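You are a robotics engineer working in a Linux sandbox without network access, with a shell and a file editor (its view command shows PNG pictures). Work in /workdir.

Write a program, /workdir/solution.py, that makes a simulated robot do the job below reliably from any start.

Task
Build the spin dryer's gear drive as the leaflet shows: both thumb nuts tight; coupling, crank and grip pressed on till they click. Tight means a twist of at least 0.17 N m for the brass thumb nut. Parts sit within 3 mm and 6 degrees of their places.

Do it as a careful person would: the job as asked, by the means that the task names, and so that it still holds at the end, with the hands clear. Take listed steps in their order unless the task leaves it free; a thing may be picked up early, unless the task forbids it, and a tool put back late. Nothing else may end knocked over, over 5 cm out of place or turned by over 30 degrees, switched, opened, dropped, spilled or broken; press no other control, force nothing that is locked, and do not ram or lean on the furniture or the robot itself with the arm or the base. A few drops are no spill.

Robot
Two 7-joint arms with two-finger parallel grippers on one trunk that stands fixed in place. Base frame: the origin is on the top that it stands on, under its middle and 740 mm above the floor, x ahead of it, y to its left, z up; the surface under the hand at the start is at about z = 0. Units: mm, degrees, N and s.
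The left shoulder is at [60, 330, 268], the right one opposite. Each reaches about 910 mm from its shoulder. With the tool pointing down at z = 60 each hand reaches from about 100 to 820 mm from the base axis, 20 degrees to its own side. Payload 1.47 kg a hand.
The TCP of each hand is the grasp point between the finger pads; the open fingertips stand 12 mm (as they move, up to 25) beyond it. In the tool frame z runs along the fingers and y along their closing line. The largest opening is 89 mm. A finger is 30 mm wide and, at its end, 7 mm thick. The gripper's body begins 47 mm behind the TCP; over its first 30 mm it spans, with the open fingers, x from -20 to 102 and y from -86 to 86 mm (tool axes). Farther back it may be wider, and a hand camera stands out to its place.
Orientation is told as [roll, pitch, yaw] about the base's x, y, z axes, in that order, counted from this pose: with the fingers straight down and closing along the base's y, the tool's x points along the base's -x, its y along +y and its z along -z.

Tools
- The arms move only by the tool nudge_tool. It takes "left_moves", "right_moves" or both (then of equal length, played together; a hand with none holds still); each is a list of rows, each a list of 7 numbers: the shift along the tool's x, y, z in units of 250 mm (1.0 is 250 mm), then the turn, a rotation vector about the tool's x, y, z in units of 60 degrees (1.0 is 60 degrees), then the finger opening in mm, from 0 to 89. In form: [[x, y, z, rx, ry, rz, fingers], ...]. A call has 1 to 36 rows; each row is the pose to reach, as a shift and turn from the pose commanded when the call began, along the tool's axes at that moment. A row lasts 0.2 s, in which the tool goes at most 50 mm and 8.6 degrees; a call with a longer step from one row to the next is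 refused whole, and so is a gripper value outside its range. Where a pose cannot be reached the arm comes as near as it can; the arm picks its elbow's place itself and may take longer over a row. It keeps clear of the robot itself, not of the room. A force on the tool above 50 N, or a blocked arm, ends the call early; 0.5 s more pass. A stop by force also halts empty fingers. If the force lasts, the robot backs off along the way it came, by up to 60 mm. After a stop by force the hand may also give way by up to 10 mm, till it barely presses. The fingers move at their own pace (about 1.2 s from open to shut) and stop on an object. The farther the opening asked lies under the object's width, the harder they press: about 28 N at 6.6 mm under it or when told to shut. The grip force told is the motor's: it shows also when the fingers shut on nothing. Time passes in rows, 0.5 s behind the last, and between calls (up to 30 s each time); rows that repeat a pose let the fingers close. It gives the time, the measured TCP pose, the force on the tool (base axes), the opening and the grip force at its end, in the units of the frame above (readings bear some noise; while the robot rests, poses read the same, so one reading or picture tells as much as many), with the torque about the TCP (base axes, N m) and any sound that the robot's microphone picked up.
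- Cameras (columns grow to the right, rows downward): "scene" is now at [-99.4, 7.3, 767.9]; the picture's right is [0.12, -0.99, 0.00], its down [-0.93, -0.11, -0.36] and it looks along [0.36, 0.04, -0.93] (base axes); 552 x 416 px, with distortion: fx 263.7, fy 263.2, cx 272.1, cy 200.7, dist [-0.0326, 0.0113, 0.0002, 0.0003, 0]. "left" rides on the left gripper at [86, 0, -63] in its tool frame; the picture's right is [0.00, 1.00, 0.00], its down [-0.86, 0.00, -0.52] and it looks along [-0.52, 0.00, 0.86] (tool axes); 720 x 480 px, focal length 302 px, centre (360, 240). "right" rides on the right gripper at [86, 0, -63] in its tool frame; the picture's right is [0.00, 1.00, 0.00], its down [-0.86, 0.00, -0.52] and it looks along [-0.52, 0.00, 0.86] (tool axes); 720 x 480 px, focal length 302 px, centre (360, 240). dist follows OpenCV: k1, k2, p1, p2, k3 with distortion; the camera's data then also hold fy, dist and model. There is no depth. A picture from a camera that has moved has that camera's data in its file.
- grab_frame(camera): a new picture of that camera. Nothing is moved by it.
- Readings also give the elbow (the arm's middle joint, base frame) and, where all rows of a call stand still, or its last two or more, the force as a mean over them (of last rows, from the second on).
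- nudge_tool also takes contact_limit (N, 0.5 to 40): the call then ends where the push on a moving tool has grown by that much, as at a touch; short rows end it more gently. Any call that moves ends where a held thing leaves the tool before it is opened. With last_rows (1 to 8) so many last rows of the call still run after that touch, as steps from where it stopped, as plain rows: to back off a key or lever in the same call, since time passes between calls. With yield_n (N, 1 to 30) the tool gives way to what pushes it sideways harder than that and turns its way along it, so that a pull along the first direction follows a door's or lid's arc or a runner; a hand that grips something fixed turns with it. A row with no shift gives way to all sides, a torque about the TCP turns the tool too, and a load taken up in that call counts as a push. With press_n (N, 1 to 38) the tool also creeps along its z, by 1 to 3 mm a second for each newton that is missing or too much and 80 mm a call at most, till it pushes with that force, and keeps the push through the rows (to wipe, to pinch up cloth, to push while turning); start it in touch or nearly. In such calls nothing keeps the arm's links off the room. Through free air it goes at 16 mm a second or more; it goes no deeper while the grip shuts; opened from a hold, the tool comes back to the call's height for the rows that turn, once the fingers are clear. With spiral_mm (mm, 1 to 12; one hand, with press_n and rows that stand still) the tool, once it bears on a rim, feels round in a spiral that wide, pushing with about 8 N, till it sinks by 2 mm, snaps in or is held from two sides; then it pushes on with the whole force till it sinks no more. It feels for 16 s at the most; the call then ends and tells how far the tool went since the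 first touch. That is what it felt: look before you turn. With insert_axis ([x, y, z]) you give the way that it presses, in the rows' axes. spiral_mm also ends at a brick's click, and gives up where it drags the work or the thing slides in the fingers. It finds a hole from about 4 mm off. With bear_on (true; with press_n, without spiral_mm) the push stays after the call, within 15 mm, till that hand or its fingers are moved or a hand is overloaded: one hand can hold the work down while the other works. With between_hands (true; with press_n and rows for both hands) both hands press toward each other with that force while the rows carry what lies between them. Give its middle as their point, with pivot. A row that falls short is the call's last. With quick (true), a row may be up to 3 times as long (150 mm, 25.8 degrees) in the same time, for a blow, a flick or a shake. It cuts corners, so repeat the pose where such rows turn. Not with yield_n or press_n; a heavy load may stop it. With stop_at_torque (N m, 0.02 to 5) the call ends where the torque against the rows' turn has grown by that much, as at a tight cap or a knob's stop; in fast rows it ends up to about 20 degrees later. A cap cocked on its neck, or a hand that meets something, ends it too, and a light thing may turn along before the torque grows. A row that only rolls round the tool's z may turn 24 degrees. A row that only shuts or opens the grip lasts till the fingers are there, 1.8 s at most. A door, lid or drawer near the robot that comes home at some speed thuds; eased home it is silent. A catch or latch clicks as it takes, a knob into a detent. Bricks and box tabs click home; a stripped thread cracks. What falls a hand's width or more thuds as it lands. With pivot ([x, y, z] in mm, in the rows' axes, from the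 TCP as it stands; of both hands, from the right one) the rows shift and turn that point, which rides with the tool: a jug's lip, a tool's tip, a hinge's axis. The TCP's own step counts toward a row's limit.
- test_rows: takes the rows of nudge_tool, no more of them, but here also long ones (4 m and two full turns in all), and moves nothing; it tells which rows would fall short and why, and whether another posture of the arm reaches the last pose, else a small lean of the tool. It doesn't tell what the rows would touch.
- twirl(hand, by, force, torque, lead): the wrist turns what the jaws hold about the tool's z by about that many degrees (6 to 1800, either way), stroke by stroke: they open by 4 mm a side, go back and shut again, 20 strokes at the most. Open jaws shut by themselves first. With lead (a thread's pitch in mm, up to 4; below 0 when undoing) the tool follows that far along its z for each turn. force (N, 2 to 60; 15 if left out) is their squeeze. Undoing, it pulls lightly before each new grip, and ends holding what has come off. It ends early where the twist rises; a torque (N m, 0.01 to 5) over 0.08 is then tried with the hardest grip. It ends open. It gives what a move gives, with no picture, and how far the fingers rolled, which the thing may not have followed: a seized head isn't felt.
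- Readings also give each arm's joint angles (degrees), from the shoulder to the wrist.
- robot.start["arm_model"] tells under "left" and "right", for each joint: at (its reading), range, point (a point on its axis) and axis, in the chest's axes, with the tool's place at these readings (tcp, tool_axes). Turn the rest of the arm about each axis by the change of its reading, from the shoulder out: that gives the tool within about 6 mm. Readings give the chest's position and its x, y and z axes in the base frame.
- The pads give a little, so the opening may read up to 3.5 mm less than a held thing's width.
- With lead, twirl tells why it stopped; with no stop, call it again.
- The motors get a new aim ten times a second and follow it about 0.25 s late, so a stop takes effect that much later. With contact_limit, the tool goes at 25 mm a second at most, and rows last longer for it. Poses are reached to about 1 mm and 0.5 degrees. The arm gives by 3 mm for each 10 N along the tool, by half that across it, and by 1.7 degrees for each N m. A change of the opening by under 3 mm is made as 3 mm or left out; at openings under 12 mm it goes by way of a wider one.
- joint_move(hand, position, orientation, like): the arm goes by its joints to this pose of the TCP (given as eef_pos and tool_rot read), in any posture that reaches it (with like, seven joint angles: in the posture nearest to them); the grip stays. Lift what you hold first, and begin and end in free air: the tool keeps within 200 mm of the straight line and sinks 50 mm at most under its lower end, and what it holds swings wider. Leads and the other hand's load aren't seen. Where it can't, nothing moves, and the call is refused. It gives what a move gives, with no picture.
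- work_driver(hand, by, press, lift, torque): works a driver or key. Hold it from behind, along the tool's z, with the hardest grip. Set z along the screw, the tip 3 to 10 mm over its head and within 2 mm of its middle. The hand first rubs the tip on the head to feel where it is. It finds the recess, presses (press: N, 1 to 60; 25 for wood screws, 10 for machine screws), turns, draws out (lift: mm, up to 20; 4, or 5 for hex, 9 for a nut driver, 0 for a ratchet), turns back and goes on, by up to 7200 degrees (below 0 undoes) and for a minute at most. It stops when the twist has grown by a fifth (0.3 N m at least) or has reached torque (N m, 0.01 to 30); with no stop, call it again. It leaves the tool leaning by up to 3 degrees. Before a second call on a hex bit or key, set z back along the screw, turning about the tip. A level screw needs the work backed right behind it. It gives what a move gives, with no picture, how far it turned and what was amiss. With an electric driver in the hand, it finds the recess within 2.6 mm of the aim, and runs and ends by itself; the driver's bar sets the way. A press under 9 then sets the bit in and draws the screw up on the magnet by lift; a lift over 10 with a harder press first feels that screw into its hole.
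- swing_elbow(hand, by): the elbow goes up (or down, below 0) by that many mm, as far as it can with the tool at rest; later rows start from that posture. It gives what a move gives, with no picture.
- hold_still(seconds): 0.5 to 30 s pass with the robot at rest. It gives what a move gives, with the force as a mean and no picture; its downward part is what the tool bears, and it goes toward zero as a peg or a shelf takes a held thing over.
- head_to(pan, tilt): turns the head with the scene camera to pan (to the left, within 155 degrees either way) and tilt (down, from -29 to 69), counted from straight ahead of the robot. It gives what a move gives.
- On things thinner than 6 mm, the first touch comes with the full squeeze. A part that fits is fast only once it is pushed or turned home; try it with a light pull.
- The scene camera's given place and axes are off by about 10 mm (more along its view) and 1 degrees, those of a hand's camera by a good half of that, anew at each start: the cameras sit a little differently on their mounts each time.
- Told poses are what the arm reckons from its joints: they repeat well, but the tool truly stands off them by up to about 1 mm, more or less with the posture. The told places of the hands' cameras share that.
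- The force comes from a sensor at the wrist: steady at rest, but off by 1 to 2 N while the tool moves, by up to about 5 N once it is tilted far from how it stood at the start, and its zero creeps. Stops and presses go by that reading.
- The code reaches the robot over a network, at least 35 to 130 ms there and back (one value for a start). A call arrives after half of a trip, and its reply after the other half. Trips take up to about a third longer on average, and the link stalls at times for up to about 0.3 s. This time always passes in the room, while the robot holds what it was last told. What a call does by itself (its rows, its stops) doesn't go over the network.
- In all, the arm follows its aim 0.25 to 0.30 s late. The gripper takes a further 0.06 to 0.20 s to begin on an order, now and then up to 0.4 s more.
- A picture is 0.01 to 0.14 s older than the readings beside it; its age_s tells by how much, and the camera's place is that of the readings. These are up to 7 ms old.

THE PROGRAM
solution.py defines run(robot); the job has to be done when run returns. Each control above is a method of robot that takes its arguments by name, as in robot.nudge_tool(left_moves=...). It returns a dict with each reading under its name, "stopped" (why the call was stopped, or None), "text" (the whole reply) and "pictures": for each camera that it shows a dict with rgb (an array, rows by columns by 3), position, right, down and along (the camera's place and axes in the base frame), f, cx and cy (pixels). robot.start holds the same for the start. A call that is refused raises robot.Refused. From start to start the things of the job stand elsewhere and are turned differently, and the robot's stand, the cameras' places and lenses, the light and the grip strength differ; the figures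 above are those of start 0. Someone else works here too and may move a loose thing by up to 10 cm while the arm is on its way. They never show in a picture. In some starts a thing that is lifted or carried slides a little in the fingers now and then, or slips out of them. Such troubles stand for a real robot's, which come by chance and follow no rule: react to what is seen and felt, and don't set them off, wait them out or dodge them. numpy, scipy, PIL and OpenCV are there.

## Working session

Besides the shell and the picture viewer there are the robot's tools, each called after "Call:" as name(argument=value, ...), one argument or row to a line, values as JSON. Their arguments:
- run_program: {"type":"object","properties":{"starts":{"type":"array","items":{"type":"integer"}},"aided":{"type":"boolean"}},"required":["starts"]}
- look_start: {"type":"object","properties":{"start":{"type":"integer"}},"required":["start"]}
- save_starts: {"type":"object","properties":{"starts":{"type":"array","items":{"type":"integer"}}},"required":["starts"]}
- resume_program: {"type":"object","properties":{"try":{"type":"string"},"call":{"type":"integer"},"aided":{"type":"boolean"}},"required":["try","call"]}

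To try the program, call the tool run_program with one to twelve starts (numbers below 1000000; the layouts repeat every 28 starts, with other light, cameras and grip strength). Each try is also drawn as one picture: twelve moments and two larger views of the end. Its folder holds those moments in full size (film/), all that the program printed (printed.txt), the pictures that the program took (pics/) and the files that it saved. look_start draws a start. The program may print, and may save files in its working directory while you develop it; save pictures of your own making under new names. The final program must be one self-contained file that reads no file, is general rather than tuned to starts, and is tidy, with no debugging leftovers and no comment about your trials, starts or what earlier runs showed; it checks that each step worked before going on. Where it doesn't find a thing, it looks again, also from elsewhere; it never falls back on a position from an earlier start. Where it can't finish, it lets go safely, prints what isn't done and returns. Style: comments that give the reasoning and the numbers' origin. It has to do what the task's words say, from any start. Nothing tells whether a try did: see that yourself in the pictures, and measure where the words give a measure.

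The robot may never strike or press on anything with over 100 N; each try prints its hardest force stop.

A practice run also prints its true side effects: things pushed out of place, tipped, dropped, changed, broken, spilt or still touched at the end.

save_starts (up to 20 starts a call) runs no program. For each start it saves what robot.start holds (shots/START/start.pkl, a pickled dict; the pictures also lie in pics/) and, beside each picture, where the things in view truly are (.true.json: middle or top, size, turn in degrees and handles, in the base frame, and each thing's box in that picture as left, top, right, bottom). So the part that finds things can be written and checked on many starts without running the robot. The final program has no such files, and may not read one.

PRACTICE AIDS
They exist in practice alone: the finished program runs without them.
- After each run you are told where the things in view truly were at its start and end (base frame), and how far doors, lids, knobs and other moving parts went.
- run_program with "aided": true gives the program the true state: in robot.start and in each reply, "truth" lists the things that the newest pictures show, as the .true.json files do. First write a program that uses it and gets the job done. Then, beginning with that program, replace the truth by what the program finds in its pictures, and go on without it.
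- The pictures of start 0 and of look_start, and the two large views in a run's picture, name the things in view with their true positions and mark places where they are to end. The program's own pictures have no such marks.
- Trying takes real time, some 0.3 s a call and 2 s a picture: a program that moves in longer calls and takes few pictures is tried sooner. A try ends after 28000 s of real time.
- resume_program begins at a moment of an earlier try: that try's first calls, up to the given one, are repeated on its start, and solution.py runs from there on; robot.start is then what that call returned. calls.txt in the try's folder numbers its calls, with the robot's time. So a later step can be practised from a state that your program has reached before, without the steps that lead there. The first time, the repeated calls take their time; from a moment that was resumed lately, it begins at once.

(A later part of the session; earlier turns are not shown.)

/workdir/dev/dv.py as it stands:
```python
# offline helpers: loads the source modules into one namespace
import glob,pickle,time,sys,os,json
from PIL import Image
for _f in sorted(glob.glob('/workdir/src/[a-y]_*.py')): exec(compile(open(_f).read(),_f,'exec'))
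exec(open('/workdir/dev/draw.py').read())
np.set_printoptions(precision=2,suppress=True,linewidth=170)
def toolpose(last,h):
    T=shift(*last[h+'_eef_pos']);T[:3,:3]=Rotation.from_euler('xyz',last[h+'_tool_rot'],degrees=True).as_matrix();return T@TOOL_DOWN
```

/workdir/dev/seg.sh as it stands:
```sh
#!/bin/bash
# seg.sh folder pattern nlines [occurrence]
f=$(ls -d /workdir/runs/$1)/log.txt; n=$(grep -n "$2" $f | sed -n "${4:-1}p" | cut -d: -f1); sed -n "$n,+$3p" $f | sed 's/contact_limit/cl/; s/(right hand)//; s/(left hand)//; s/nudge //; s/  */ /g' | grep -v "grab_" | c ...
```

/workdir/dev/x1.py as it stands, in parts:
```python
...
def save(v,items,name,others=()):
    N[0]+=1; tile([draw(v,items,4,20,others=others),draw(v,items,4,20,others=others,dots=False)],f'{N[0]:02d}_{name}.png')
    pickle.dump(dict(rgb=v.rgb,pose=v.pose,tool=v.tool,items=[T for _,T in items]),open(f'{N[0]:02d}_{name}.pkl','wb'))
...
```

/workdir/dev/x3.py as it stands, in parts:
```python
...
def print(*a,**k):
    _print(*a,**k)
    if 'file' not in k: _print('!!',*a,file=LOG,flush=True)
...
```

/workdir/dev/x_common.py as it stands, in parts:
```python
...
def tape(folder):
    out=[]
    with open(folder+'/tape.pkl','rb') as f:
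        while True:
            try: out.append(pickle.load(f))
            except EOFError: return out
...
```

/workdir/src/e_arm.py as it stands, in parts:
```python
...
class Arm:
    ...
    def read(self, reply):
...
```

```bash
cd /workdir && for s in 3 0 2; do echo == $s; W=200 dev/seg.sh 020_start$s "MOUNT coupling" 28; done
```

```text
== 3
MOUNT coupling spin 105 rate 23.3
#391 joint hand=right | t904 254.5 132.2 159 / 0.1 0.3 118.6 F 0 -0.1 0.2 Tz 0.0 w 22.1 28.3 q 69 10 -2 116 0 54 128 
#392 joint hand=right | t905 241.3 8.5 168 / 0.4 0.2 111.5 F 0.1 -0.2 0.2 Tz 0.01 w 22.1 27.4 q 65 -12 -3 140 -1 52 131 
#393 r14[0 -0.4 59.1 0.2 0 0 0] cl=6 | t908 241.7 9.3 108.4 / -0.1 0.3 111.5 F -0.1 -0.2 0.4 Tz 0.01 w 22.1 27.8 
 load [ 0.2 -0. 28.3] [-0. 0. 0.] m0.57 TRUTH d[-0.1 -0.2 0.3] y23.0 t0 z[80.0, 96.0]
 base [235.6 48.5 -0.6] y-81.8 t0.0 m0.50 pinion:6(0.42) white:12(0.01) yellow:21(0.11)
#395 r7[-0.3 0.5 9.7 -0.3 -0.1 0 0] cl=6 | t912 241.5 8.3 98.4 / 0.4 0.2 111.5 F 0 0 0.5 Tz 0.01 w 22.1 27.8 
 insert to z 86.7
#396 r10[-0.1 -0.1 14.7 0 0 0 0] cl=4 | t914 241.2 9.1 94.8 / 0.4 0.2 111.5 F 0.1 0 0.6 Tz 0.02 w 22.1 28.0 STOP row 6 : touch 
 gap 8.1 side [-0.3 0.8]
#397 r2[0 0 2 0 0 0 0] | t915 241.4 9 94.9 / 0.3 0.1 111.5 F -0.7 0.1 4 Tz 0.01 w 22.1 27.5 
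#398 r2[-0.1 0.1 2 0 0 0 0] | t916 241.1 9.9 94.2 / 0.2 0.1 111.5 F -0.3 -0.9 6.5 Tz 0.02 w 22.1 28.0 
#399 r2[0.1 0.1 2 0 0 0 0] | t917 241.3 9.8 93.8 / 0.2 0 111.5 F -1.5 -0.9 9.7 Tz 0.01 w 22.1 27.7 
#400 r2[0.1 0.4 2 0 0 0 0] | t918 241.4 10.4 93.2 / 0.2 0.1 111.5 F -1.9 -2.9 13.6 Tz 0.01 w 22.1 27.9 
#401 r2[0.4 0.6 2 0 0 0 0] | t919 241.3 10.1 93 / 0 -0.1 111.5 F -1.5 -1.8 15.3 Tz 0.01 w 22.1 27.8 
#402 r2[0.2 0.4 1.6 0 0 0 0] | t920 241.4 10.3 92.7 / 0 -0.2 111.5 F -2.2 -2.6 18.9 Tz 0.01 w 22.1 28.1 
#403 r2[-1.8 -2.3 -9.5 0 0 0 0] | t921 241.3 9.3 93.2 / 0.4 0.2 111.5 F -0.5 -0.2 1.6 Tz 0.01 w 22.1 27.9 
#404 r1[0 0 0 0 0 0 30.1] | t922 241.3 9.3 93.1 / 0.4 0.2 111.5 F 0.1 -0.2 0.3 Tz 0.01 w 30.1 0.1 
#405 r7[0.1 0.3 -74.9 0 0 0 30.1] | t924 241.1 9.5 167.8 / 0.3 0.1 111.5 F 0.1 -0.1 0.1 Tz 0.01 w 30.1 0.0 
 base [235.1 48.1 -0.1] y-81.7 t0.0 m0.59 pinion:6(0.29) white:12(0.00) yellow:23(0.08)
 INSPECT coupling [-0.3 0.4 -0.4] y104.8 t0.0 m0.17 TRUTH d[-4.7 20. 3.4] y22.0 t130 z[46.0, 79.0]
!! the green coupling is not on its pin
SEARCH
#408 joint hand=right | t927 259.6 15.9 330 / 0 -0.1 -180 F 0.1 -0.1 0.1 Tz 0.01 w 30.1 0.0 q 59 -15 1 116 0 79 60 
#410 joint hand=right | t931 260 16.2 330.1 / 0.1 -0.1 -60 F 0 -0.1 0.2 Tz 0.01 w 30.1 0.1 q 62 -15 -1 116 0 79 -60 
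== 0
MOUNT coupling spin 135 rate 12.7
#308 joint hand=left | t680 266.1 97.2 156.1 / 0.1 0.1 -3.9 F 0.2 -0.3 0.4 Tz 0.02 w 21.6 27.8 q 47 -26 1 154 1 52 -136 
#309 joint hand=left | t681 207.7 149.7 167.4 / 0.1 0.1 -7.9 F 0.2 0.3 0.6 Tz 0.02 w 21.6 27.9 q 51 -48 0 165 0 63 -137 
#310 l14[0.2 0.2 58.9 0 0 0.1 0] cl=6 | t685 207.4 150.6 108.8 / 0.1 0.1 -7.9 F 0 0 0.1 Tz 0.03 w 21.6 27.7 
 load [ 0. -0. 28.6] [ 0. 0. -0.] m0.52 TRUTH d[ 0.7 0. -0.9] y-78.0 t0 z[80.0, 97.0]
 base [209.6 192.1 -1.2] y-90.8 t0.0 m0.35 pinion:14(0.80) white:-14(0.01) yellow:26(0.57)
#312 l8[-1.5 1.8 10.4 0 0 0 0] cl=6 | t688 209 151.9 98.2 / 0.1 0.1 -7.9 F 0 0.1 0.4 Tz 0.03 w 21.6 28.5 
 insert to z 86.4
#313 l10[0 0 14.8 0 0 0 0] cl=4 | t689 209.6 151.4 94 / 0.1 0.1 -7.9 F 0 -0.2 0.5 Tz 0.01 w 21.6 27.4 STOP row 5 : touch 
 gap 7.6 side [ 0.6 -0.5]
#314 l2[0 0 2 0 0 0 0] | t690 209.8 151.6 93.9 / 0 0.1 -7.9 F -1.5 -0.1 4.7 Tz 0.02 w 21.6 28.3 
#315 l2[0.3 0 2 0 0 0 0] | t691 209.5 151.2 93.5 / 0.1 0 -7.9 F -0.3 2.4 6.9 Tz 0.01 w 21.6 28.2 
#316 l2[0.1 0.5 2 0 0 0 0] | t692 209.6 151.3 92.6 / 0.1 0 -7.9 F -0.5 3 10.6 Tz 0.01 w 21.6 28.0 
#317 l2[0.2 0.6 2 0 0 0 0] | t693 209.9 151.3 92.1 / -0.1 0 -7.9 F -2.6 2 13.4 Tz 0.02 w 21.6 28.6 
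#318 l2[0.6 0.4 2 0 0 0 0] | t694 209.8 151.5 91.2 / -0.1 0 -7.9 F -3.7 3.4 17.3 Tz 0.02 w 21.6 28.2 
#319 l2[0.8 0.6 1 0 0 0 0] | t695 209.7 151.6 91.1 / -0.2 -0.2 -7.9 F -1.9 2.7 18 Tz 0.0 w 21.6 27.9 
#320 l2[0.5 0.5 0.7 0 0 0 0] | t696 209.8 152 91 / -0.3 -0.3 -7.9 F -1.5 1.1 17.4 Tz 0.01 w 21.6 28.0 
#321 l2[0.3 0.2 0.9 0 0 0 0] | t697 209.2 152.2 88.9 / -0.3 -0.4 -7.9 F 1.1 0.1 14.2 Tz 0.03 w 21.6 27.7 
#322 l2[-0.2 0.1 1.9 0 0 0 0] | t698 209.4 152.1 87.2 / -0.2 -0.3 -7.9 F -0.6 1.1 15.3 Tz 0.04 w 21.6 27.4 heard: snap
#323 l2[-2.4 -2.3 -7.7 0 0 0 0] | t699 209.2 152.6 87.2 / 0 0.1 -7.9 F 0.5 -0.6 0.8 Tz 0.01 w 21.6 28.0 
#324 l1[0 0 0 0 0 0 29.6] | t700 208.7 153 87.8 / 0 0.1 -7.9 F 0 0.2 0.3 Tz 0.02 w 29.6 0.0 
#325 l8[0.1 0 -79.6 0 0 0 29.6] | t703 208.5 152 167.2 / 0 0 -7.9 F 0.2 0.2 0.4 Tz 0.02 w 29.6 0.2 
TAKE crank right [ 28.1 -16.4 5.3] lean 90 rate 11.2 cpu 73
#326 r1[0 0 0 0 0 0 25.9] | t704 480.4 -240.6 349.9 / 0 0 -17.7 F -0.3 -0.2 0.2 Tz -0.01 w 25.2 0.0 
#327 joint hand=left | t707 318.9 288 185.5 / 0 -0.1 28.9 F -0.2 0.1 0.4 Tz 0.02 w 29.6 0.1 q 10 -41 0 159 0 62 -142 
#328 joint hand=left | t709 312.5 484.3 200.3 / 0 0.1 65.6 F 0.4 0 0.4 Tz 0.02 w 29.6 0.1 q -31 -34 0 152 0 62 -146 
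#329 joint hand=left | t711 162.4 643.7 209.7 / -0.1 0 101.9 F 0.1 0.4 0.4 Tz 0.02 w 29.6 0.1 q -68 -26 -4 145 -2 61 -149 
#330 joint hand=left | t713 192.3 737.9 210.3 / -0.1 0 101.9 F 0.4 0.1 0.6 Tz 0.01 w 29.6 0.2 q -66 -7 -6 127 -1 59 -150 
== 2
MOUNT coupling spin 45 rate 25.6
#273 joint hand=left | t650 257.8 -278.8 150 / -0.1 0 18 F 0.3 -0.5 0.1 Tz 0.0 w 21.9 27.6 q 70 38 3 77 -2 65 -89 
#274 joint hand=left | t651 249.1 -210.6 168 / 0 0.2 7.6 F 0.6 -0.3 -0.2 Tz 0.0 w 21.9 28.1 q 68 23 3 97 -1 60 -101 
#275 l14[-0.5 -0.4 58.7 -0.2 -0.1 -0.1 0] cl=6 | t654 249.5 -210.9 109.1 / 0.4 -0.2 7.6 F 0.6 -0.4 0.1 Tz 0.0 w 21.9 27.7 
 load [-0.7 -0. 28.5] [-0. -0. -0.] m0.51 TRUTH d[0.3 0.3 0.4] y-53.0 t0 z[80.0, 96.0]
 base [ 254.5 -170.6 -0.7] y-97.4 t0.0 m0.37 pinion:-7(0.77) white:12(0.01) yellow:27(0.27)
#277 l8[0.7 0.6 10.3 0.2 0.3 -0.1 0] cl=6 | t657 249.7 -210.6 99.4 / 0 0.2 7.7 F 0.4 0 -0.3 Tz 0.0 w 21.9 27.4 
 insert to z 86.8
#278 l10[-0.1 0 15.6 0 0 0 0] cl=4 | t659 249.4 -211.3 95.3 / 0 0.2 7.7 F 0.5 -0.1 0.2 Tz 0.0 w 21.9 27.4 STOP row 5 : touch 
 gap 8.5 side [-0.3 -0.7]
#279 l2[0 0 2 0 0 0 0] | t660 249.2 -211.3 95.3 / -0.1 0.1 7.7 F 0.6 0.6 3.4 Tz 0.01 w 21.9 28.0 
#280 l2[0 0.1 2 0 0 0 0] | t661 249.6 -211.5 94.8 / -0.1 0.1 7.7 F 0.2 1.9 5.9 Tz 0.0 w 21.9 27.5 
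#281 l2[0 0.4 2 0 0 0 0] | t662 249.6 -211.5 94.7 / -0.3 0.1 7.7 F 0.1 0.9 7.6 Tz 0.0 w 21.9 28.0 
#282 l2[0 0.2 2 0 0 0 0] | t663 249.9 -211.7 94.4 / -0.3 0.1 7.7 F 0 2.1 10.3 Tz 0.0 w 21.9 27.9 
#283 l2[0 0.5 2 0 0 0 0] | t664 249.9 -211.5 93.9 / -0.4 0 7.7 F 0.2 2.8 13.2 Tz 0.0 w 21.9 28.0 
#284 l2[0 0.6 2 0 0 0 0] | t665 250.1 -211.4 93.7 / -0.5 0 7.6 F -0.4 2.6 14.6 Tz 0.0 w 21.9 28.5 
#285 l2[0.1 0.6 1.7 0 0 0 0] | t666 250.1 -211.4 93.5 / -0.6 0 7.7 F 0 2.9 17.2 Tz 0.0 w 21.9 27.9 
#286 l2[0 0.6 0.9 0 0 0 0] | t667 250.1 -211.1 93 / -0.6 0 7.7 F -0.2 2.9 16.8 Tz 0.01 w 21.9 28.2 
#287 l2[0.1 0.6 1 0 0 0 0] | t668 249.9 -210.9 92.8 / -0.9 -0.1 7.7 F 0.1 1.8 17.7 Tz -0.01 w 21.9 28.4 
#288 l2[0 0.4 0.7 0 0 0 0] | t669 249.9 -210.9 92.6 / -0.9 -0.1 7.7 F -0.1 2.2 19.3 Tz 0.0 w 21.9 28.3 
#289 l2[-0.8 -3.8 -13.6 0 0 0 0] | t670 249.2 -210.8 92.6 / 0 0.2 7.7 F 0.2 0.1 0.4 Tz 0.01 w 21.9 27.2 
#290 l1[0 0 0 0 0 0 29.9] | t672 249.1 -210.8 92.5 / 0 0.2 7.7 F 0.4 -0.1 -0.3 Tz 0.01 w 29.9 0.0 
#291 l8[0.1 0 -75.5 0 0 0 29.9] | t674 249.8 -210.6 168.2 / 0 0.2 7.6 F 0.5 -0.4 -0.3 Tz 0.01 w 29.9 0.2 
 base [ 254.5 -170.9 -0.3] y-97.3 t0.0 m0.46 pinion:-7(0.94) white:12(0.01) yellow:23(0.20)
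 INSPECT coupling [0.2 0.2 6. ] y44.5 t0.0 m0.75 TRUTH d[-0.4 -0.7 0.7] y-53.0 t0 z[64.0, 80.0]
PRESS coupling
#293 l1[0 0 0 0 0 0 0] | t676 249.9 -210.5 168.1 / 0 0.2 7.6 F 0.6 -0.2 -0.3 Tz 0.01 w 0.0 22.9 
```

```bash
cd /workdir && cat > dev/s3.py <<'EOF'
exec(open('/workdir/dev/replay.py').read())
tp=tape('/workdir/runs/020_start1')
for name,r in tp[:6]:
    print(name, list(r['pictures']) if not isinstance(r,str) else r)
print(tp[0][1]['truth'][:3])
EOF
python dev/s3.py; sed -n 400,407p runs/020_start3/calls.txt | cut -c1-200; ls runs/020_start3 | head -80 | tr '\n' ' '; du -sh runs; df -h /workdir | tail -1
```

```text
start ['scene', 'right', 'left']
nudge_tool []
nudge_tool []
joint_move []
joint_move []
grab_frame ['right']
[{'name': 'red pinion', 'centre': [210.0, 21.0, 28.0], 'size': [21.0, 21.0, 56.0], 'yaw': 56.0, 'tilt': 0, 'foot_top_z': [0.0, 56.0]}, {'name': 'white double gear', 'centre': [392.0, -36.0, 16.0], 'size': [51.0, 51.0, 32.0], 'yaw': -170.0, 'tilt': 0, 'foot_top_z': [0.0, 32.0]}, {'name': 'black spacer', 'centre': [493.0, -64.0, 7.0], 'size': [18.0, 18.0, 13.0], 'yaw': -14.0, 'tilt': 0, 'foot_top_z': [0.0, 13.0]}]
400 917.7 s nudge_tool
401 918.8 s nudge_tool
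402 919.8 s nudge_tool
403 920.9 s nudge_tool
404 922.1 s nudge_tool
405 924.1 s nudge_tool
406 924.2 s grab_frame
407 924.6 s grab_frame
045_pinion_seen.pkl 045_pinion_seen.png 047_pinion_seen.pkl 047_pinion_seen.png 051_pinion_shut.pkl 051_pinion_shut.png 054_pinion_load.pkl 054_pinion_load.png 061_pinion_seen.pkl 061_pinion_seen.png 063_pinion_seen.pkl 063_pinion_seen.png 067_pinion_shut.pkl 067_pinion_shut.png 070_pinion_load.pkl 070_pinion_load.png 076_pinion_after.pkl 076_pinion_after.png 088_white_seen.pkl 088_white_seen.png 090_white_seen.pkl 090_white_seen.png 094_white_shut.pkl 094_white_shut.png 099_white_load.pkl 099_white_load.png 111_white_seen.pkl 111_white_seen.png 113_white_seen.pkl 113_white_seen.png 117_white_shut.pkl 117_white_shut.png 120_white_load.pkl 120_white_load.png 125_white_after.pkl 125_white_after.png 128_spacer_seen.pkl 128_spacer_seen.png 130_spacer_seen.pkl 130_spacer_seen.png 134_spacer_shut.pkl 134_spacer_shut.png 137_spacer_load.pkl 137_spacer_load.png 144_spacer_after.pkl 144_spacer_after.png 149_yellow_seen.pkl 149_yellow_seen.png 151_yellow_seen.pkl 151_yellow_seen.png 155_yellow_shut.pkl 155_yellow_shut.png 160_yellow_load.pkl 160_yellow_load.png 165_yellow_after.pkl 165_yellow_after.png 176_bridge_seen.pkl 176_bridge_seen.png 178_bridge_seen.pkl 178_bridge_seen.png 182_bridge_shut.pkl 182_bridge_shut.png 186_bridge_load.pkl 186_bridge_load.png 192_bridge_after.pkl 192_bridge_after.png 195_bridge_seen.pkl 195_bridge_seen.png 197_bridge_seen.pkl 197_bridge_seen.png 201_bridge_shut.pkl 201_bridge_shut.png 204_bridge_load.pkl 204_bridge_load.png 215_bridge_after.pkl 215_bridge_after.png 222_nut_seen.pkl 222_nut_seen.png 224_nut_seen.pkl 224_nut_seen.png 1.2G	runs
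/dev/vda        252G  2.7G   79G   4% /
```

```bash
cd /workdir && cat > solution.py <<'EOF'
import numpy as np
from PIL import Image
def run(robot):
    def look(name):
        r=robot.grab_frame(camera='right'); Image.fromarray(r['pictures']['right']['rgb']).save(name+'.png')
        print(name,[(t['name'],t['centre'],t['tilt'],t['yaw']) for t in r['truth'] if 'coupl' in t['name'] or 'pinion' in t['name']])
    def mv(rows):
        r=robot.nudge_tool(right_moves=rows); print(r['right_eef_pos'],r['right_force'],r['right_grip_width'],[l for l in r['text'].split('\n') if 'heard' in l])
    look('a')
    mv([[0,0,0,0,0,0,30.1]]); look('b')
    mv([[0,0,0,0,0,0,30.1]]*5); look('c')
    mv([[0,0,-k*0.01,0,0,0,30.1] for k in range(1,10)]); look('d')
EOF
```

```text
(no output)
```

Call:
resume_program(
  try="020_start3",
  call=403,
  aided=true,
)

```text
start 3: the program ran to its end; ended at 927 s after 7 calls; force stops 0; side effects: none; picture: runs/021_start3/film.png
truly, at the start (base frame, mm): red pinion middle [104.0, -87.0, 28.0], turned -59.0 degrees; white double gear middle [179.0, 375.0, 16.0], turned -85.0 degrees; black spacer middle [170.0, 32.0, 7.0], turned 162.0 degrees; yellow crank gear middle [173.0, 263.0, 31.0], turned 106.0 degrees; silver bridge plate middle [310.0, -170.0, 18.0], turned -73.0 degrees; brass thumb nut middle [347.0, 98.0, 7.0], turned 168.0 degrees; brass thumb nut middle [245.0, -263.0, 7.0], turned 166.0 degrees; green coupling middle [116.0, 6.0, 8.0], turned 25.0 degrees; grey crank middle [187.0, -111.0, 11.0], turned -50.0 degrees; black crank grip middle [314.0, -323.0, 11.0], turned -93.0 degrees; yellow spares bin middle [377.0, -507.0, 35.0], turned -87.0 degrees; yellow spares bin middle [592.0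, -455.0, 35.0], turned -81.0 degrees; gear drive leaflet middle [550.0, 77.0, 133.0], turned -76.0 degrees; bridge rest middle [311.0, -173.0, 7.0], turned -73.0 degrees
truly, at the end (base frame, mm): red pinion middle [241.0, 9.0, 40.0], turned -21.0 degrees; white double gear middle [236.0, 42.0, 28.0], turned 21.0 degrees; yellow crank gear middle [231.0, 78.0, 54.0], turned -175.0 degrees; silver bridge plate middle [235.0, 49.0, 48.0], turned -82.0 degrees; brass thumb nut middle [222.0, 135.0, 58.0], turned -155.0 degrees; brass thumb nut middle [248.0, -39.0, 58.0], turned -172.0 degrees; green coupling middle [246.0, -15.0, 63.0], turned 6.0 degrees; grey crank middle [187.0, -111.0, 11.0], turned -50.0 degrees; black crank grip middle [314.0, -323.0, 11.0], turned -93.0 degrees; bridge rest middle [311.0, -173.0, 7.0], turned -73.0 degrees; gear drive leaflet middle [550.0, 77.0, 133.0], turned -76.0 degrees
a [('red pinion', [241.0, 9.0, 40.0], 1, -21.0), ('green coupling', [241.0, 9.0, 73.0], 0, 23.0)]
[241.5, 9.2, 93.0] [0.0, -0.2, 0.3] 30.1 []
b [('red pinion', [241.0, 9.0, 40.0], 0, -21.0), ('green coupling', [246.0, -15.0, 63.0], 89, 6.0)]
[241.5, 9.2, 93.0] [0.1, -0.1, 0.2] 30.1 []
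c [('red pinion', [241.0, 9.0, 40.0], 0, -21.0), ('green coupling', [246.0, -15.0, 63.0], 89, 6.0)]
[242.0, 9.6, 115.2] [0.0, -0.3, 0.2] 30.1 []
d [('red pinion', [241.0, 9.0, 40.0], 0, -21.0), ('green coupling', [246.0, -15.0, 63.0], 89, 6.0)]
```

```bash
cd /workdir && cat > solution.py <<'EOF'
import numpy as np
from PIL import Image
def run(robot):
    def look(name):
        r=robot.grab_frame(camera='right'); Image.fromarray(r['pictures']['right']['rgb']).save(name+'.png')
        print(name,[(t['name'],t['centre'],t['tilt'],t['yaw']) for t in r['truth'] if 'coupl' in t['name'] or 'pinion' in t['name']])
    def mv(rows):
        r=robot.nudge_tool(right_moves=rows); print(r['right_eef_pos'],r['right_force'],r['right_grip_width'],[l for l in r['text'].split('\n') if 'heard' in l],r['stopped']); return r
    a=np.radians(111.5); X=-np.array([np.cos(a),np.sin(a)]); Y=np.array([-np.sin(a),np.cos(a)])
    F=np.zeros(2)
    for k in range(16):
        s=np.clip(0.2*F,-1,1)
        r=mv([[s@X/250,s@Y/250,2/250,0,0,0,0]]*2); F=np.array(r['right_force'][:2])
        if k%3==2: look('p%d'%k)
        if 'heard' in r['text'] or r['stopped']: break
    look('e')
EOF
```

```text
(no output)
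```

Call:
resume_program(
  try="020_start3",
  call=403,
  aided=true,
)

```text
start 3: the program ran to its end; ended at 939 s after 22 calls; force stops 0; side effects: wg bridge is still touched; wg coupling is still touched; picture: runs/022_start3/film.png
truly, at the start (base frame, mm): red pinion middle [104.0, -87.0, 28.0], turned -59.0 degrees; white double gear middle [179.0, 375.0, 16.0], turned -85.0 degrees; black spacer middle [170.0, 32.0, 7.0], turned 162.0 degrees; yellow crank gear middle [173.0, 263.0, 31.0], turned 106.0 degrees; silver bridge plate middle [310.0, -170.0, 18.0], turned -73.0 degrees; brass thumb nut middle [347.0, 98.0, 7.0], turned 168.0 degrees; brass thumb nut middle [245.0, -263.0, 7.0], turned 166.0 degrees; green coupling middle [116.0, 6.0, 8.0], turned 25.0 degrees; grey crank middle [187.0, -111.0, 11.0], turned -50.0 degrees; black crank grip middle [314.0, -323.0, 11.0], turned -93.0 degrees; yellow spares bin middle [377.0, -507.0, 35.0], turned -87.0 degrees; yellow spares bin middle [592.0, -455.0, 35.0], turned -81.0 degrees; gear drive leaflet middle [550.0, 77.0, 133.0], turned -76.0 degrees; bridge rest middle [311.0, -173.0, 7.0], turned -73.0 degrees
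truly, at the end (base frame, mm): red pinion middle [241.0, 9.0, 40.0], turned -20.0 degrees; white double gear middle [236.0, 42.0, 28.0], turned 21.0 degrees; yellow crank gear middle [231.0, 78.0, 54.0], turned -175.0 degrees; silver bridge plate middle [235.0, 49.0, 49.0], turned -82.0 degrees; brass thumb nut middle [222.0, 135.0, 58.0], turned -155.0 degrees; brass thumb nut middle [248.0, -39.0, 58.0], turned -172.0 degrees; green coupling middle [241.0, 10.0, 71.0], turned 24.0 degrees; grey crank middle [187.0, -111.0, 11.0], turned -50.0 degrees; black crank grip middle [314.0, -323.0, 11.0], turned -93.0 degrees; bridge rest middle [311.0, -173.0, 7.0], turned -73.0 degrees; gear drive leaflet middle [550.0, 77.0, 133.0], turned -76.0 degrees
[241.2, 10.0, 93.1] [-1.4, -1.4, 5.1] 22.1 [] None
[241.3, 10.3, 93.1] [-2.6, -1.8, 9.0] 22.1 [] None
[241.4, 10.6, 93.1] [-2.0, -3.0, 12.8] 22.1 [] None
p2 [('red pinion', [241.0, 10.0, 40.0], 2, -21.0), ('green coupling', [241.0, 10.0, 73.0], 0, 23.0)]
[241.3, 10.6, 93.1] [-1.5, -3.3, 16.2] 22.1 [] None
[241.4, 10.6, 92.8] [-2.5, -3.3, 19.5] 22.1 [] None
[241.2, 10.8, 91.5] [-1.6, -3.9, 21.9] 22.1 [] None
p5 [('red pinion', [241.0, 10.0, 40.0], 2, -21.0), ('green coupling', [241.0, 11.0, 72.0], 0, 23.0)]
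[241.1, 10.9, 90.6] [-2.2, -2.3, 23.1] 22.1 [] None
[240.6, 11.3, 89.1] [-1.2, -2.0, 23.6] 22.1 [] None
[240.8, 11.2, 87.5] [-1.0, -1.5, 23.6] 22.1 [] None
p8 [('red pinion', [241.0, 10.0, 40.0], 2, -20.0), ('green coupling', [241.0, 11.0, 71.0], 6, 23.0)]
[240.8, 10.9, 84.7] [-1.0, -1.2, 22.4] 22.1 [] None
[240.7, 11.1, 83.1] [-1.0, -1.2, 23.3] 22.1 [] None
[240.9, 10.3, 81.7] [-1.3, -0.5, 23.3] 22.1 [] None
p11 [('red pinion', [241.0, 9.0, 40.0], 1, -20.0), ('green coupling', [241.0, 10.0, 71.0], 6, 24.0)]
[240.4, 11.0, 79.2] [-0.3, -1.0, 23.4] 21.8 [] None
[240.2, 10.7, 78.4] [-0.1, -0.5, 23.3] 21.8 [] None
[240.5, 10.5, 77.4] [-1.2, -1.4, 27.9] 21.8 [] None
p14 [('red pinion', [241.0, 9.0, 40.0], 0, -20.0), ('green coupling', [241.0, 10.0, 71.0], 7, 24.0)]
[240.5, 10.5, 77.3] [-1.8, -3.5, 32.7] 21.8 [] None
e [('red pinion', [241.0, 9.0, 40.0], 0, -20.0), ('green coupling', [241.0, 10.0, 71.0], 7, 24.0)]
```

```bash
cd /workdir && cat > dev/e_head.py <<'EOF'
import numpy as np
from PIL import Image
def run(robot):
    def look(name):
        r=robot.grab_frame(camera='right'); Image.fromarray(r['pictures']['right']['rgb']).save(name+'.png')
        print(name,[(t['name'][:3],t['centre'],t['tilt']) for t in r['truth'] if 'coupl' in t['name'] or 'pinion' in t['name']])
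    def mv(rows,**k):
        r=robot.nudge_tool(right_moves=rows,**k); print(r['right_eef_pos'],r['right_force'],r['right_grip_width'],[l for l in r['text'].split('\n') if 'heard' in l],(r['stopped'] or '')[:60]); return r
    a=np.radians(111.5); X=-np.array([np.cos(a),np.sin(a)]); Y=np.array([-np.sin(a),np.cos(a)])
EOF
cp dev/e_head.py solution.py; cat >> solution.py <<'EOF'
    mv([[0,0,0,0,0,0,0]]*3)
    for k in range(4):
        r=mv([[0,0,-0.5/250,0,0,0,0]]*3)
        if r['right_force'][2]<0.5: break
    look('a')
    mv([[0,0,0,0,0,0,30.1]]); look('b')
EOF
```

```text
(no output)
```

Call:
resume_program(
  try="020_start3",
  call=403,
  aided=true,
)

```text
start 3: the program ran to its end; ended at 929 s after 8 calls; force stops 0; side effects: none; picture: runs/023_start3/film.png
truly, at the start (base frame, mm): red pinion middle [104.0, -87.0, 28.0], turned -59.0 degrees; white double gear middle [179.0, 375.0, 16.0], turned -85.0 degrees; black spacer middle [170.0, 32.0, 7.0], turned 162.0 degrees; yellow crank gear middle [173.0, 263.0, 31.0], turned 106.0 degrees; silver bridge plate middle [310.0, -170.0, 18.0], turned -73.0 degrees; brass thumb nut middle [347.0, 98.0, 7.0], turned 168.0 degrees; brass thumb nut middle [245.0, -263.0, 7.0], turned 166.0 degrees; green coupling middle [116.0, 6.0, 8.0], turned 25.0 degrees; grey crank middle [187.0, -111.0, 11.0], turned -50.0 degrees; black crank grip middle [314.0, -323.0, 11.0], turned -93.0 degrees; yellow spares bin middle [377.0, -507.0, 35.0], turned -87.0 degrees; yellow spares bin middle [592.0, -455.0, 35.0], turned -81.0 degrees; gear drive leaflet middle [550.0, 77.0, 133.0], turned -76.0 degrees; bridge rest middle [311.0, -173.0, 7.0], turned -73.0 degrees
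truly, at the end (base frame, mm): red pinion middle [241.0, 9.0, 40.0], turned -28.0 degrees; white double gear middle [236.0, 42.0, 28.0], turned 21.0 degrees; yellow crank gear middle [231.0, 78.0, 54.0], turned -175.0 degrees; silver bridge plate middle [235.0, 49.0, 48.0], turned -82.0 degrees; brass thumb nut middle [222.0, 135.0, 58.0], turned -155.0 degrees; brass thumb nut middle [248.0, -39.0, 58.0], turned -172.0 degrees; green coupling middle [317.0, -67.0, 11.0], turned -86.0 degrees; grey crank middle [187.0, -111.0, 11.0], turned -50.0 degrees; black crank grip middle [314.0, -323.0, 11.0], turned -93.0 degrees; bridge rest middle [311.0, -173.0, 7.0], turned -73.0 degrees; gear drive leaflet middle [550.0, 77.0, 133.0], turned -76.0 degrees
[241.5, 9.2, 93.1] [-0.5, -0.1, 1.6] 22.1 [] 
[241.3, 9.9, 93.3] [-0.1, -0.3, 0.9] 22.1 [] 
[241.3, 9.8, 93.4] [0.0, -0.5, 0.9] 22.1 [] 
[241.2, 10.0, 94.7] [0.0, -0.2, 0.6] 22.1 [] 
[241.2, 9.9, 94.7] [0.0, -0.2, 0.7] 22.1 [] 
a [('red', [241.0, 9.0, 40.0], 1), ('gre', [241.0, 9.0, 74.0], 0)]
[241.2, 9.9, 94.6] [0.0, -0.2, 0.2] 30.1 [] 
b [('red', [241.0, 9.0, 40.0], 0), ('gre', [317.0, -67.0, 11.0], 87)]
```

```bash
cd /workdir && cp dev/e_head.py solution.py; cat >> solution.py <<'EOF'
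    F=np.array([0,0,1.])
    for k in range(14):
        s=np.clip(0.2*F[:2],-1,1); d=[s@X/250,s@Y/250,min(0.3*(19-F[2]),3)/250]
        if k<4: r=mv([d+[0,0,0,0]]*2)
        else: r=mv([d+[4*np.sin(t)/60,0,0,0] for t in np.arange(1,17)*np.pi/4]+[d+[0,0,0,0]]*2,pivot=[0,0,27])
        F=np.array(r['right_force'])
        if k%3==2: look('p%d'%k)
        if 'heard' in r['text'] or r['stopped']: break
    look('e')
EOF
```

```text
(no output)
```

Call:
resume_program(
  try="020_start3",
  call=403,
  aided=true,
)

```text
start 3: the program ran to its end; ended at 943 s after 11 calls; force stops 0; side effects: wg coupling is still touched; picture: runs/024_start3/film.png
truly, at the start (base frame, mm): red pinion middle [104.0, -87.0, 28.0], turned -59.0 degrees; white double gear middle [179.0, 375.0, 16.0], turned -85.0 degrees; black spacer middle [170.0, 32.0, 7.0], turned 162.0 degrees; yellow crank gear middle [173.0, 263.0, 31.0], turned 106.0 degrees; silver bridge plate middle [310.0, -170.0, 18.0], turned -73.0 degrees; brass thumb nut middle [347.0, 98.0, 7.0], turned 168.0 degrees; brass thumb nut middle [245.0, -263.0, 7.0], turned 166.0 degrees; green coupling middle [116.0, 6.0, 8.0], turned 25.0 degrees; grey crank middle [187.0, -111.0, 11.0], turned -50.0 degrees; black crank grip middle [314.0, -323.0, 11.0], turned -93.0 degrees; yellow spares bin middle [377.0, -507.0, 35.0], turned -87.0 degrees; yellow spares bin middle [592.0, -455.0, 35.0], turned -81.0 degrees; gear drive leaflet middle [550.0, 77.0, 133.0], turned -76.0 degrees; bridge rest middle [311.0, -173.0, 7.0], turned -73.0 degrees
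truly, at the end (base frame, mm): red pinion middle [241.0, 9.0, 40.0], turned -21.0 degrees; white double gear middle [236.0, 42.0, 28.0], turned 21.0 degrees; yellow crank gear middle [231.0, 78.0, 54.0], turned -175.0 degrees; silver bridge plate middle [235.0, 49.0, 48.0], turned -82.0 degrees; brass thumb nut middle [222.0, 135.0, 58.0], turned -155.0 degrees; brass thumb nut middle [248.0, -39.0, 58.0], turned -172.0 degrees; green coupling middle [241.0, 9.0, 67.0], turned 22.0 degrees; grey crank middle [187.0, -111.0, 11.0], turned -50.0 degrees; black crank grip middle [314.0, -323.0, 11.0], turned -93.0 degrees; bridge rest middle [311.0, -173.0, 7.0], turned -73.0 degrees; gear drive leaflet middle [550.0, 77.0, 133.0], turned -76.0 degrees
[241.3, 10.1, 93.1] [-1.7, -1.4, 7.0] 22.1 [] 
[241.5, 10.9, 93.2] [-2.1, -3.1, 13.0] 22.1 [] 
[241.6, 11.0, 93.1] [-3.0, -3.8, 16.8] 22.1 [] 
p2 [('red', [241.0, 10.0, 40.0], 2), ('gre', [242.0, 10.0, 73.0], 1)]
[241.5, 11.1, 93.0] [-2.2, -4.4, 18.6] 22.1 [] 
[241.1, 10.2, 91.3] [-0.3, -1.7, 13.7] 22.1 [] 
[241.2, 10.2, 90.8] [-2.0, -1.5, 16.0] 22.1 [] 
p5 [('red', [241.0, 9.0, 40.0], 1), ('gre', [241.0, 10.0, 71.0], 1)]
[241.2, 9.8, 89.3] [-0.8, -0.8, 15.1] 22.1 [] 
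[240.9, 9.4, 87.6] [-0.3, -0.3, 12.9] 22.1 ['heard: snap'] 
e [('red', [241.0, 9.0, 40.0], 0), ('gre', [241.0, 9.0, 67.0], 1)]
```

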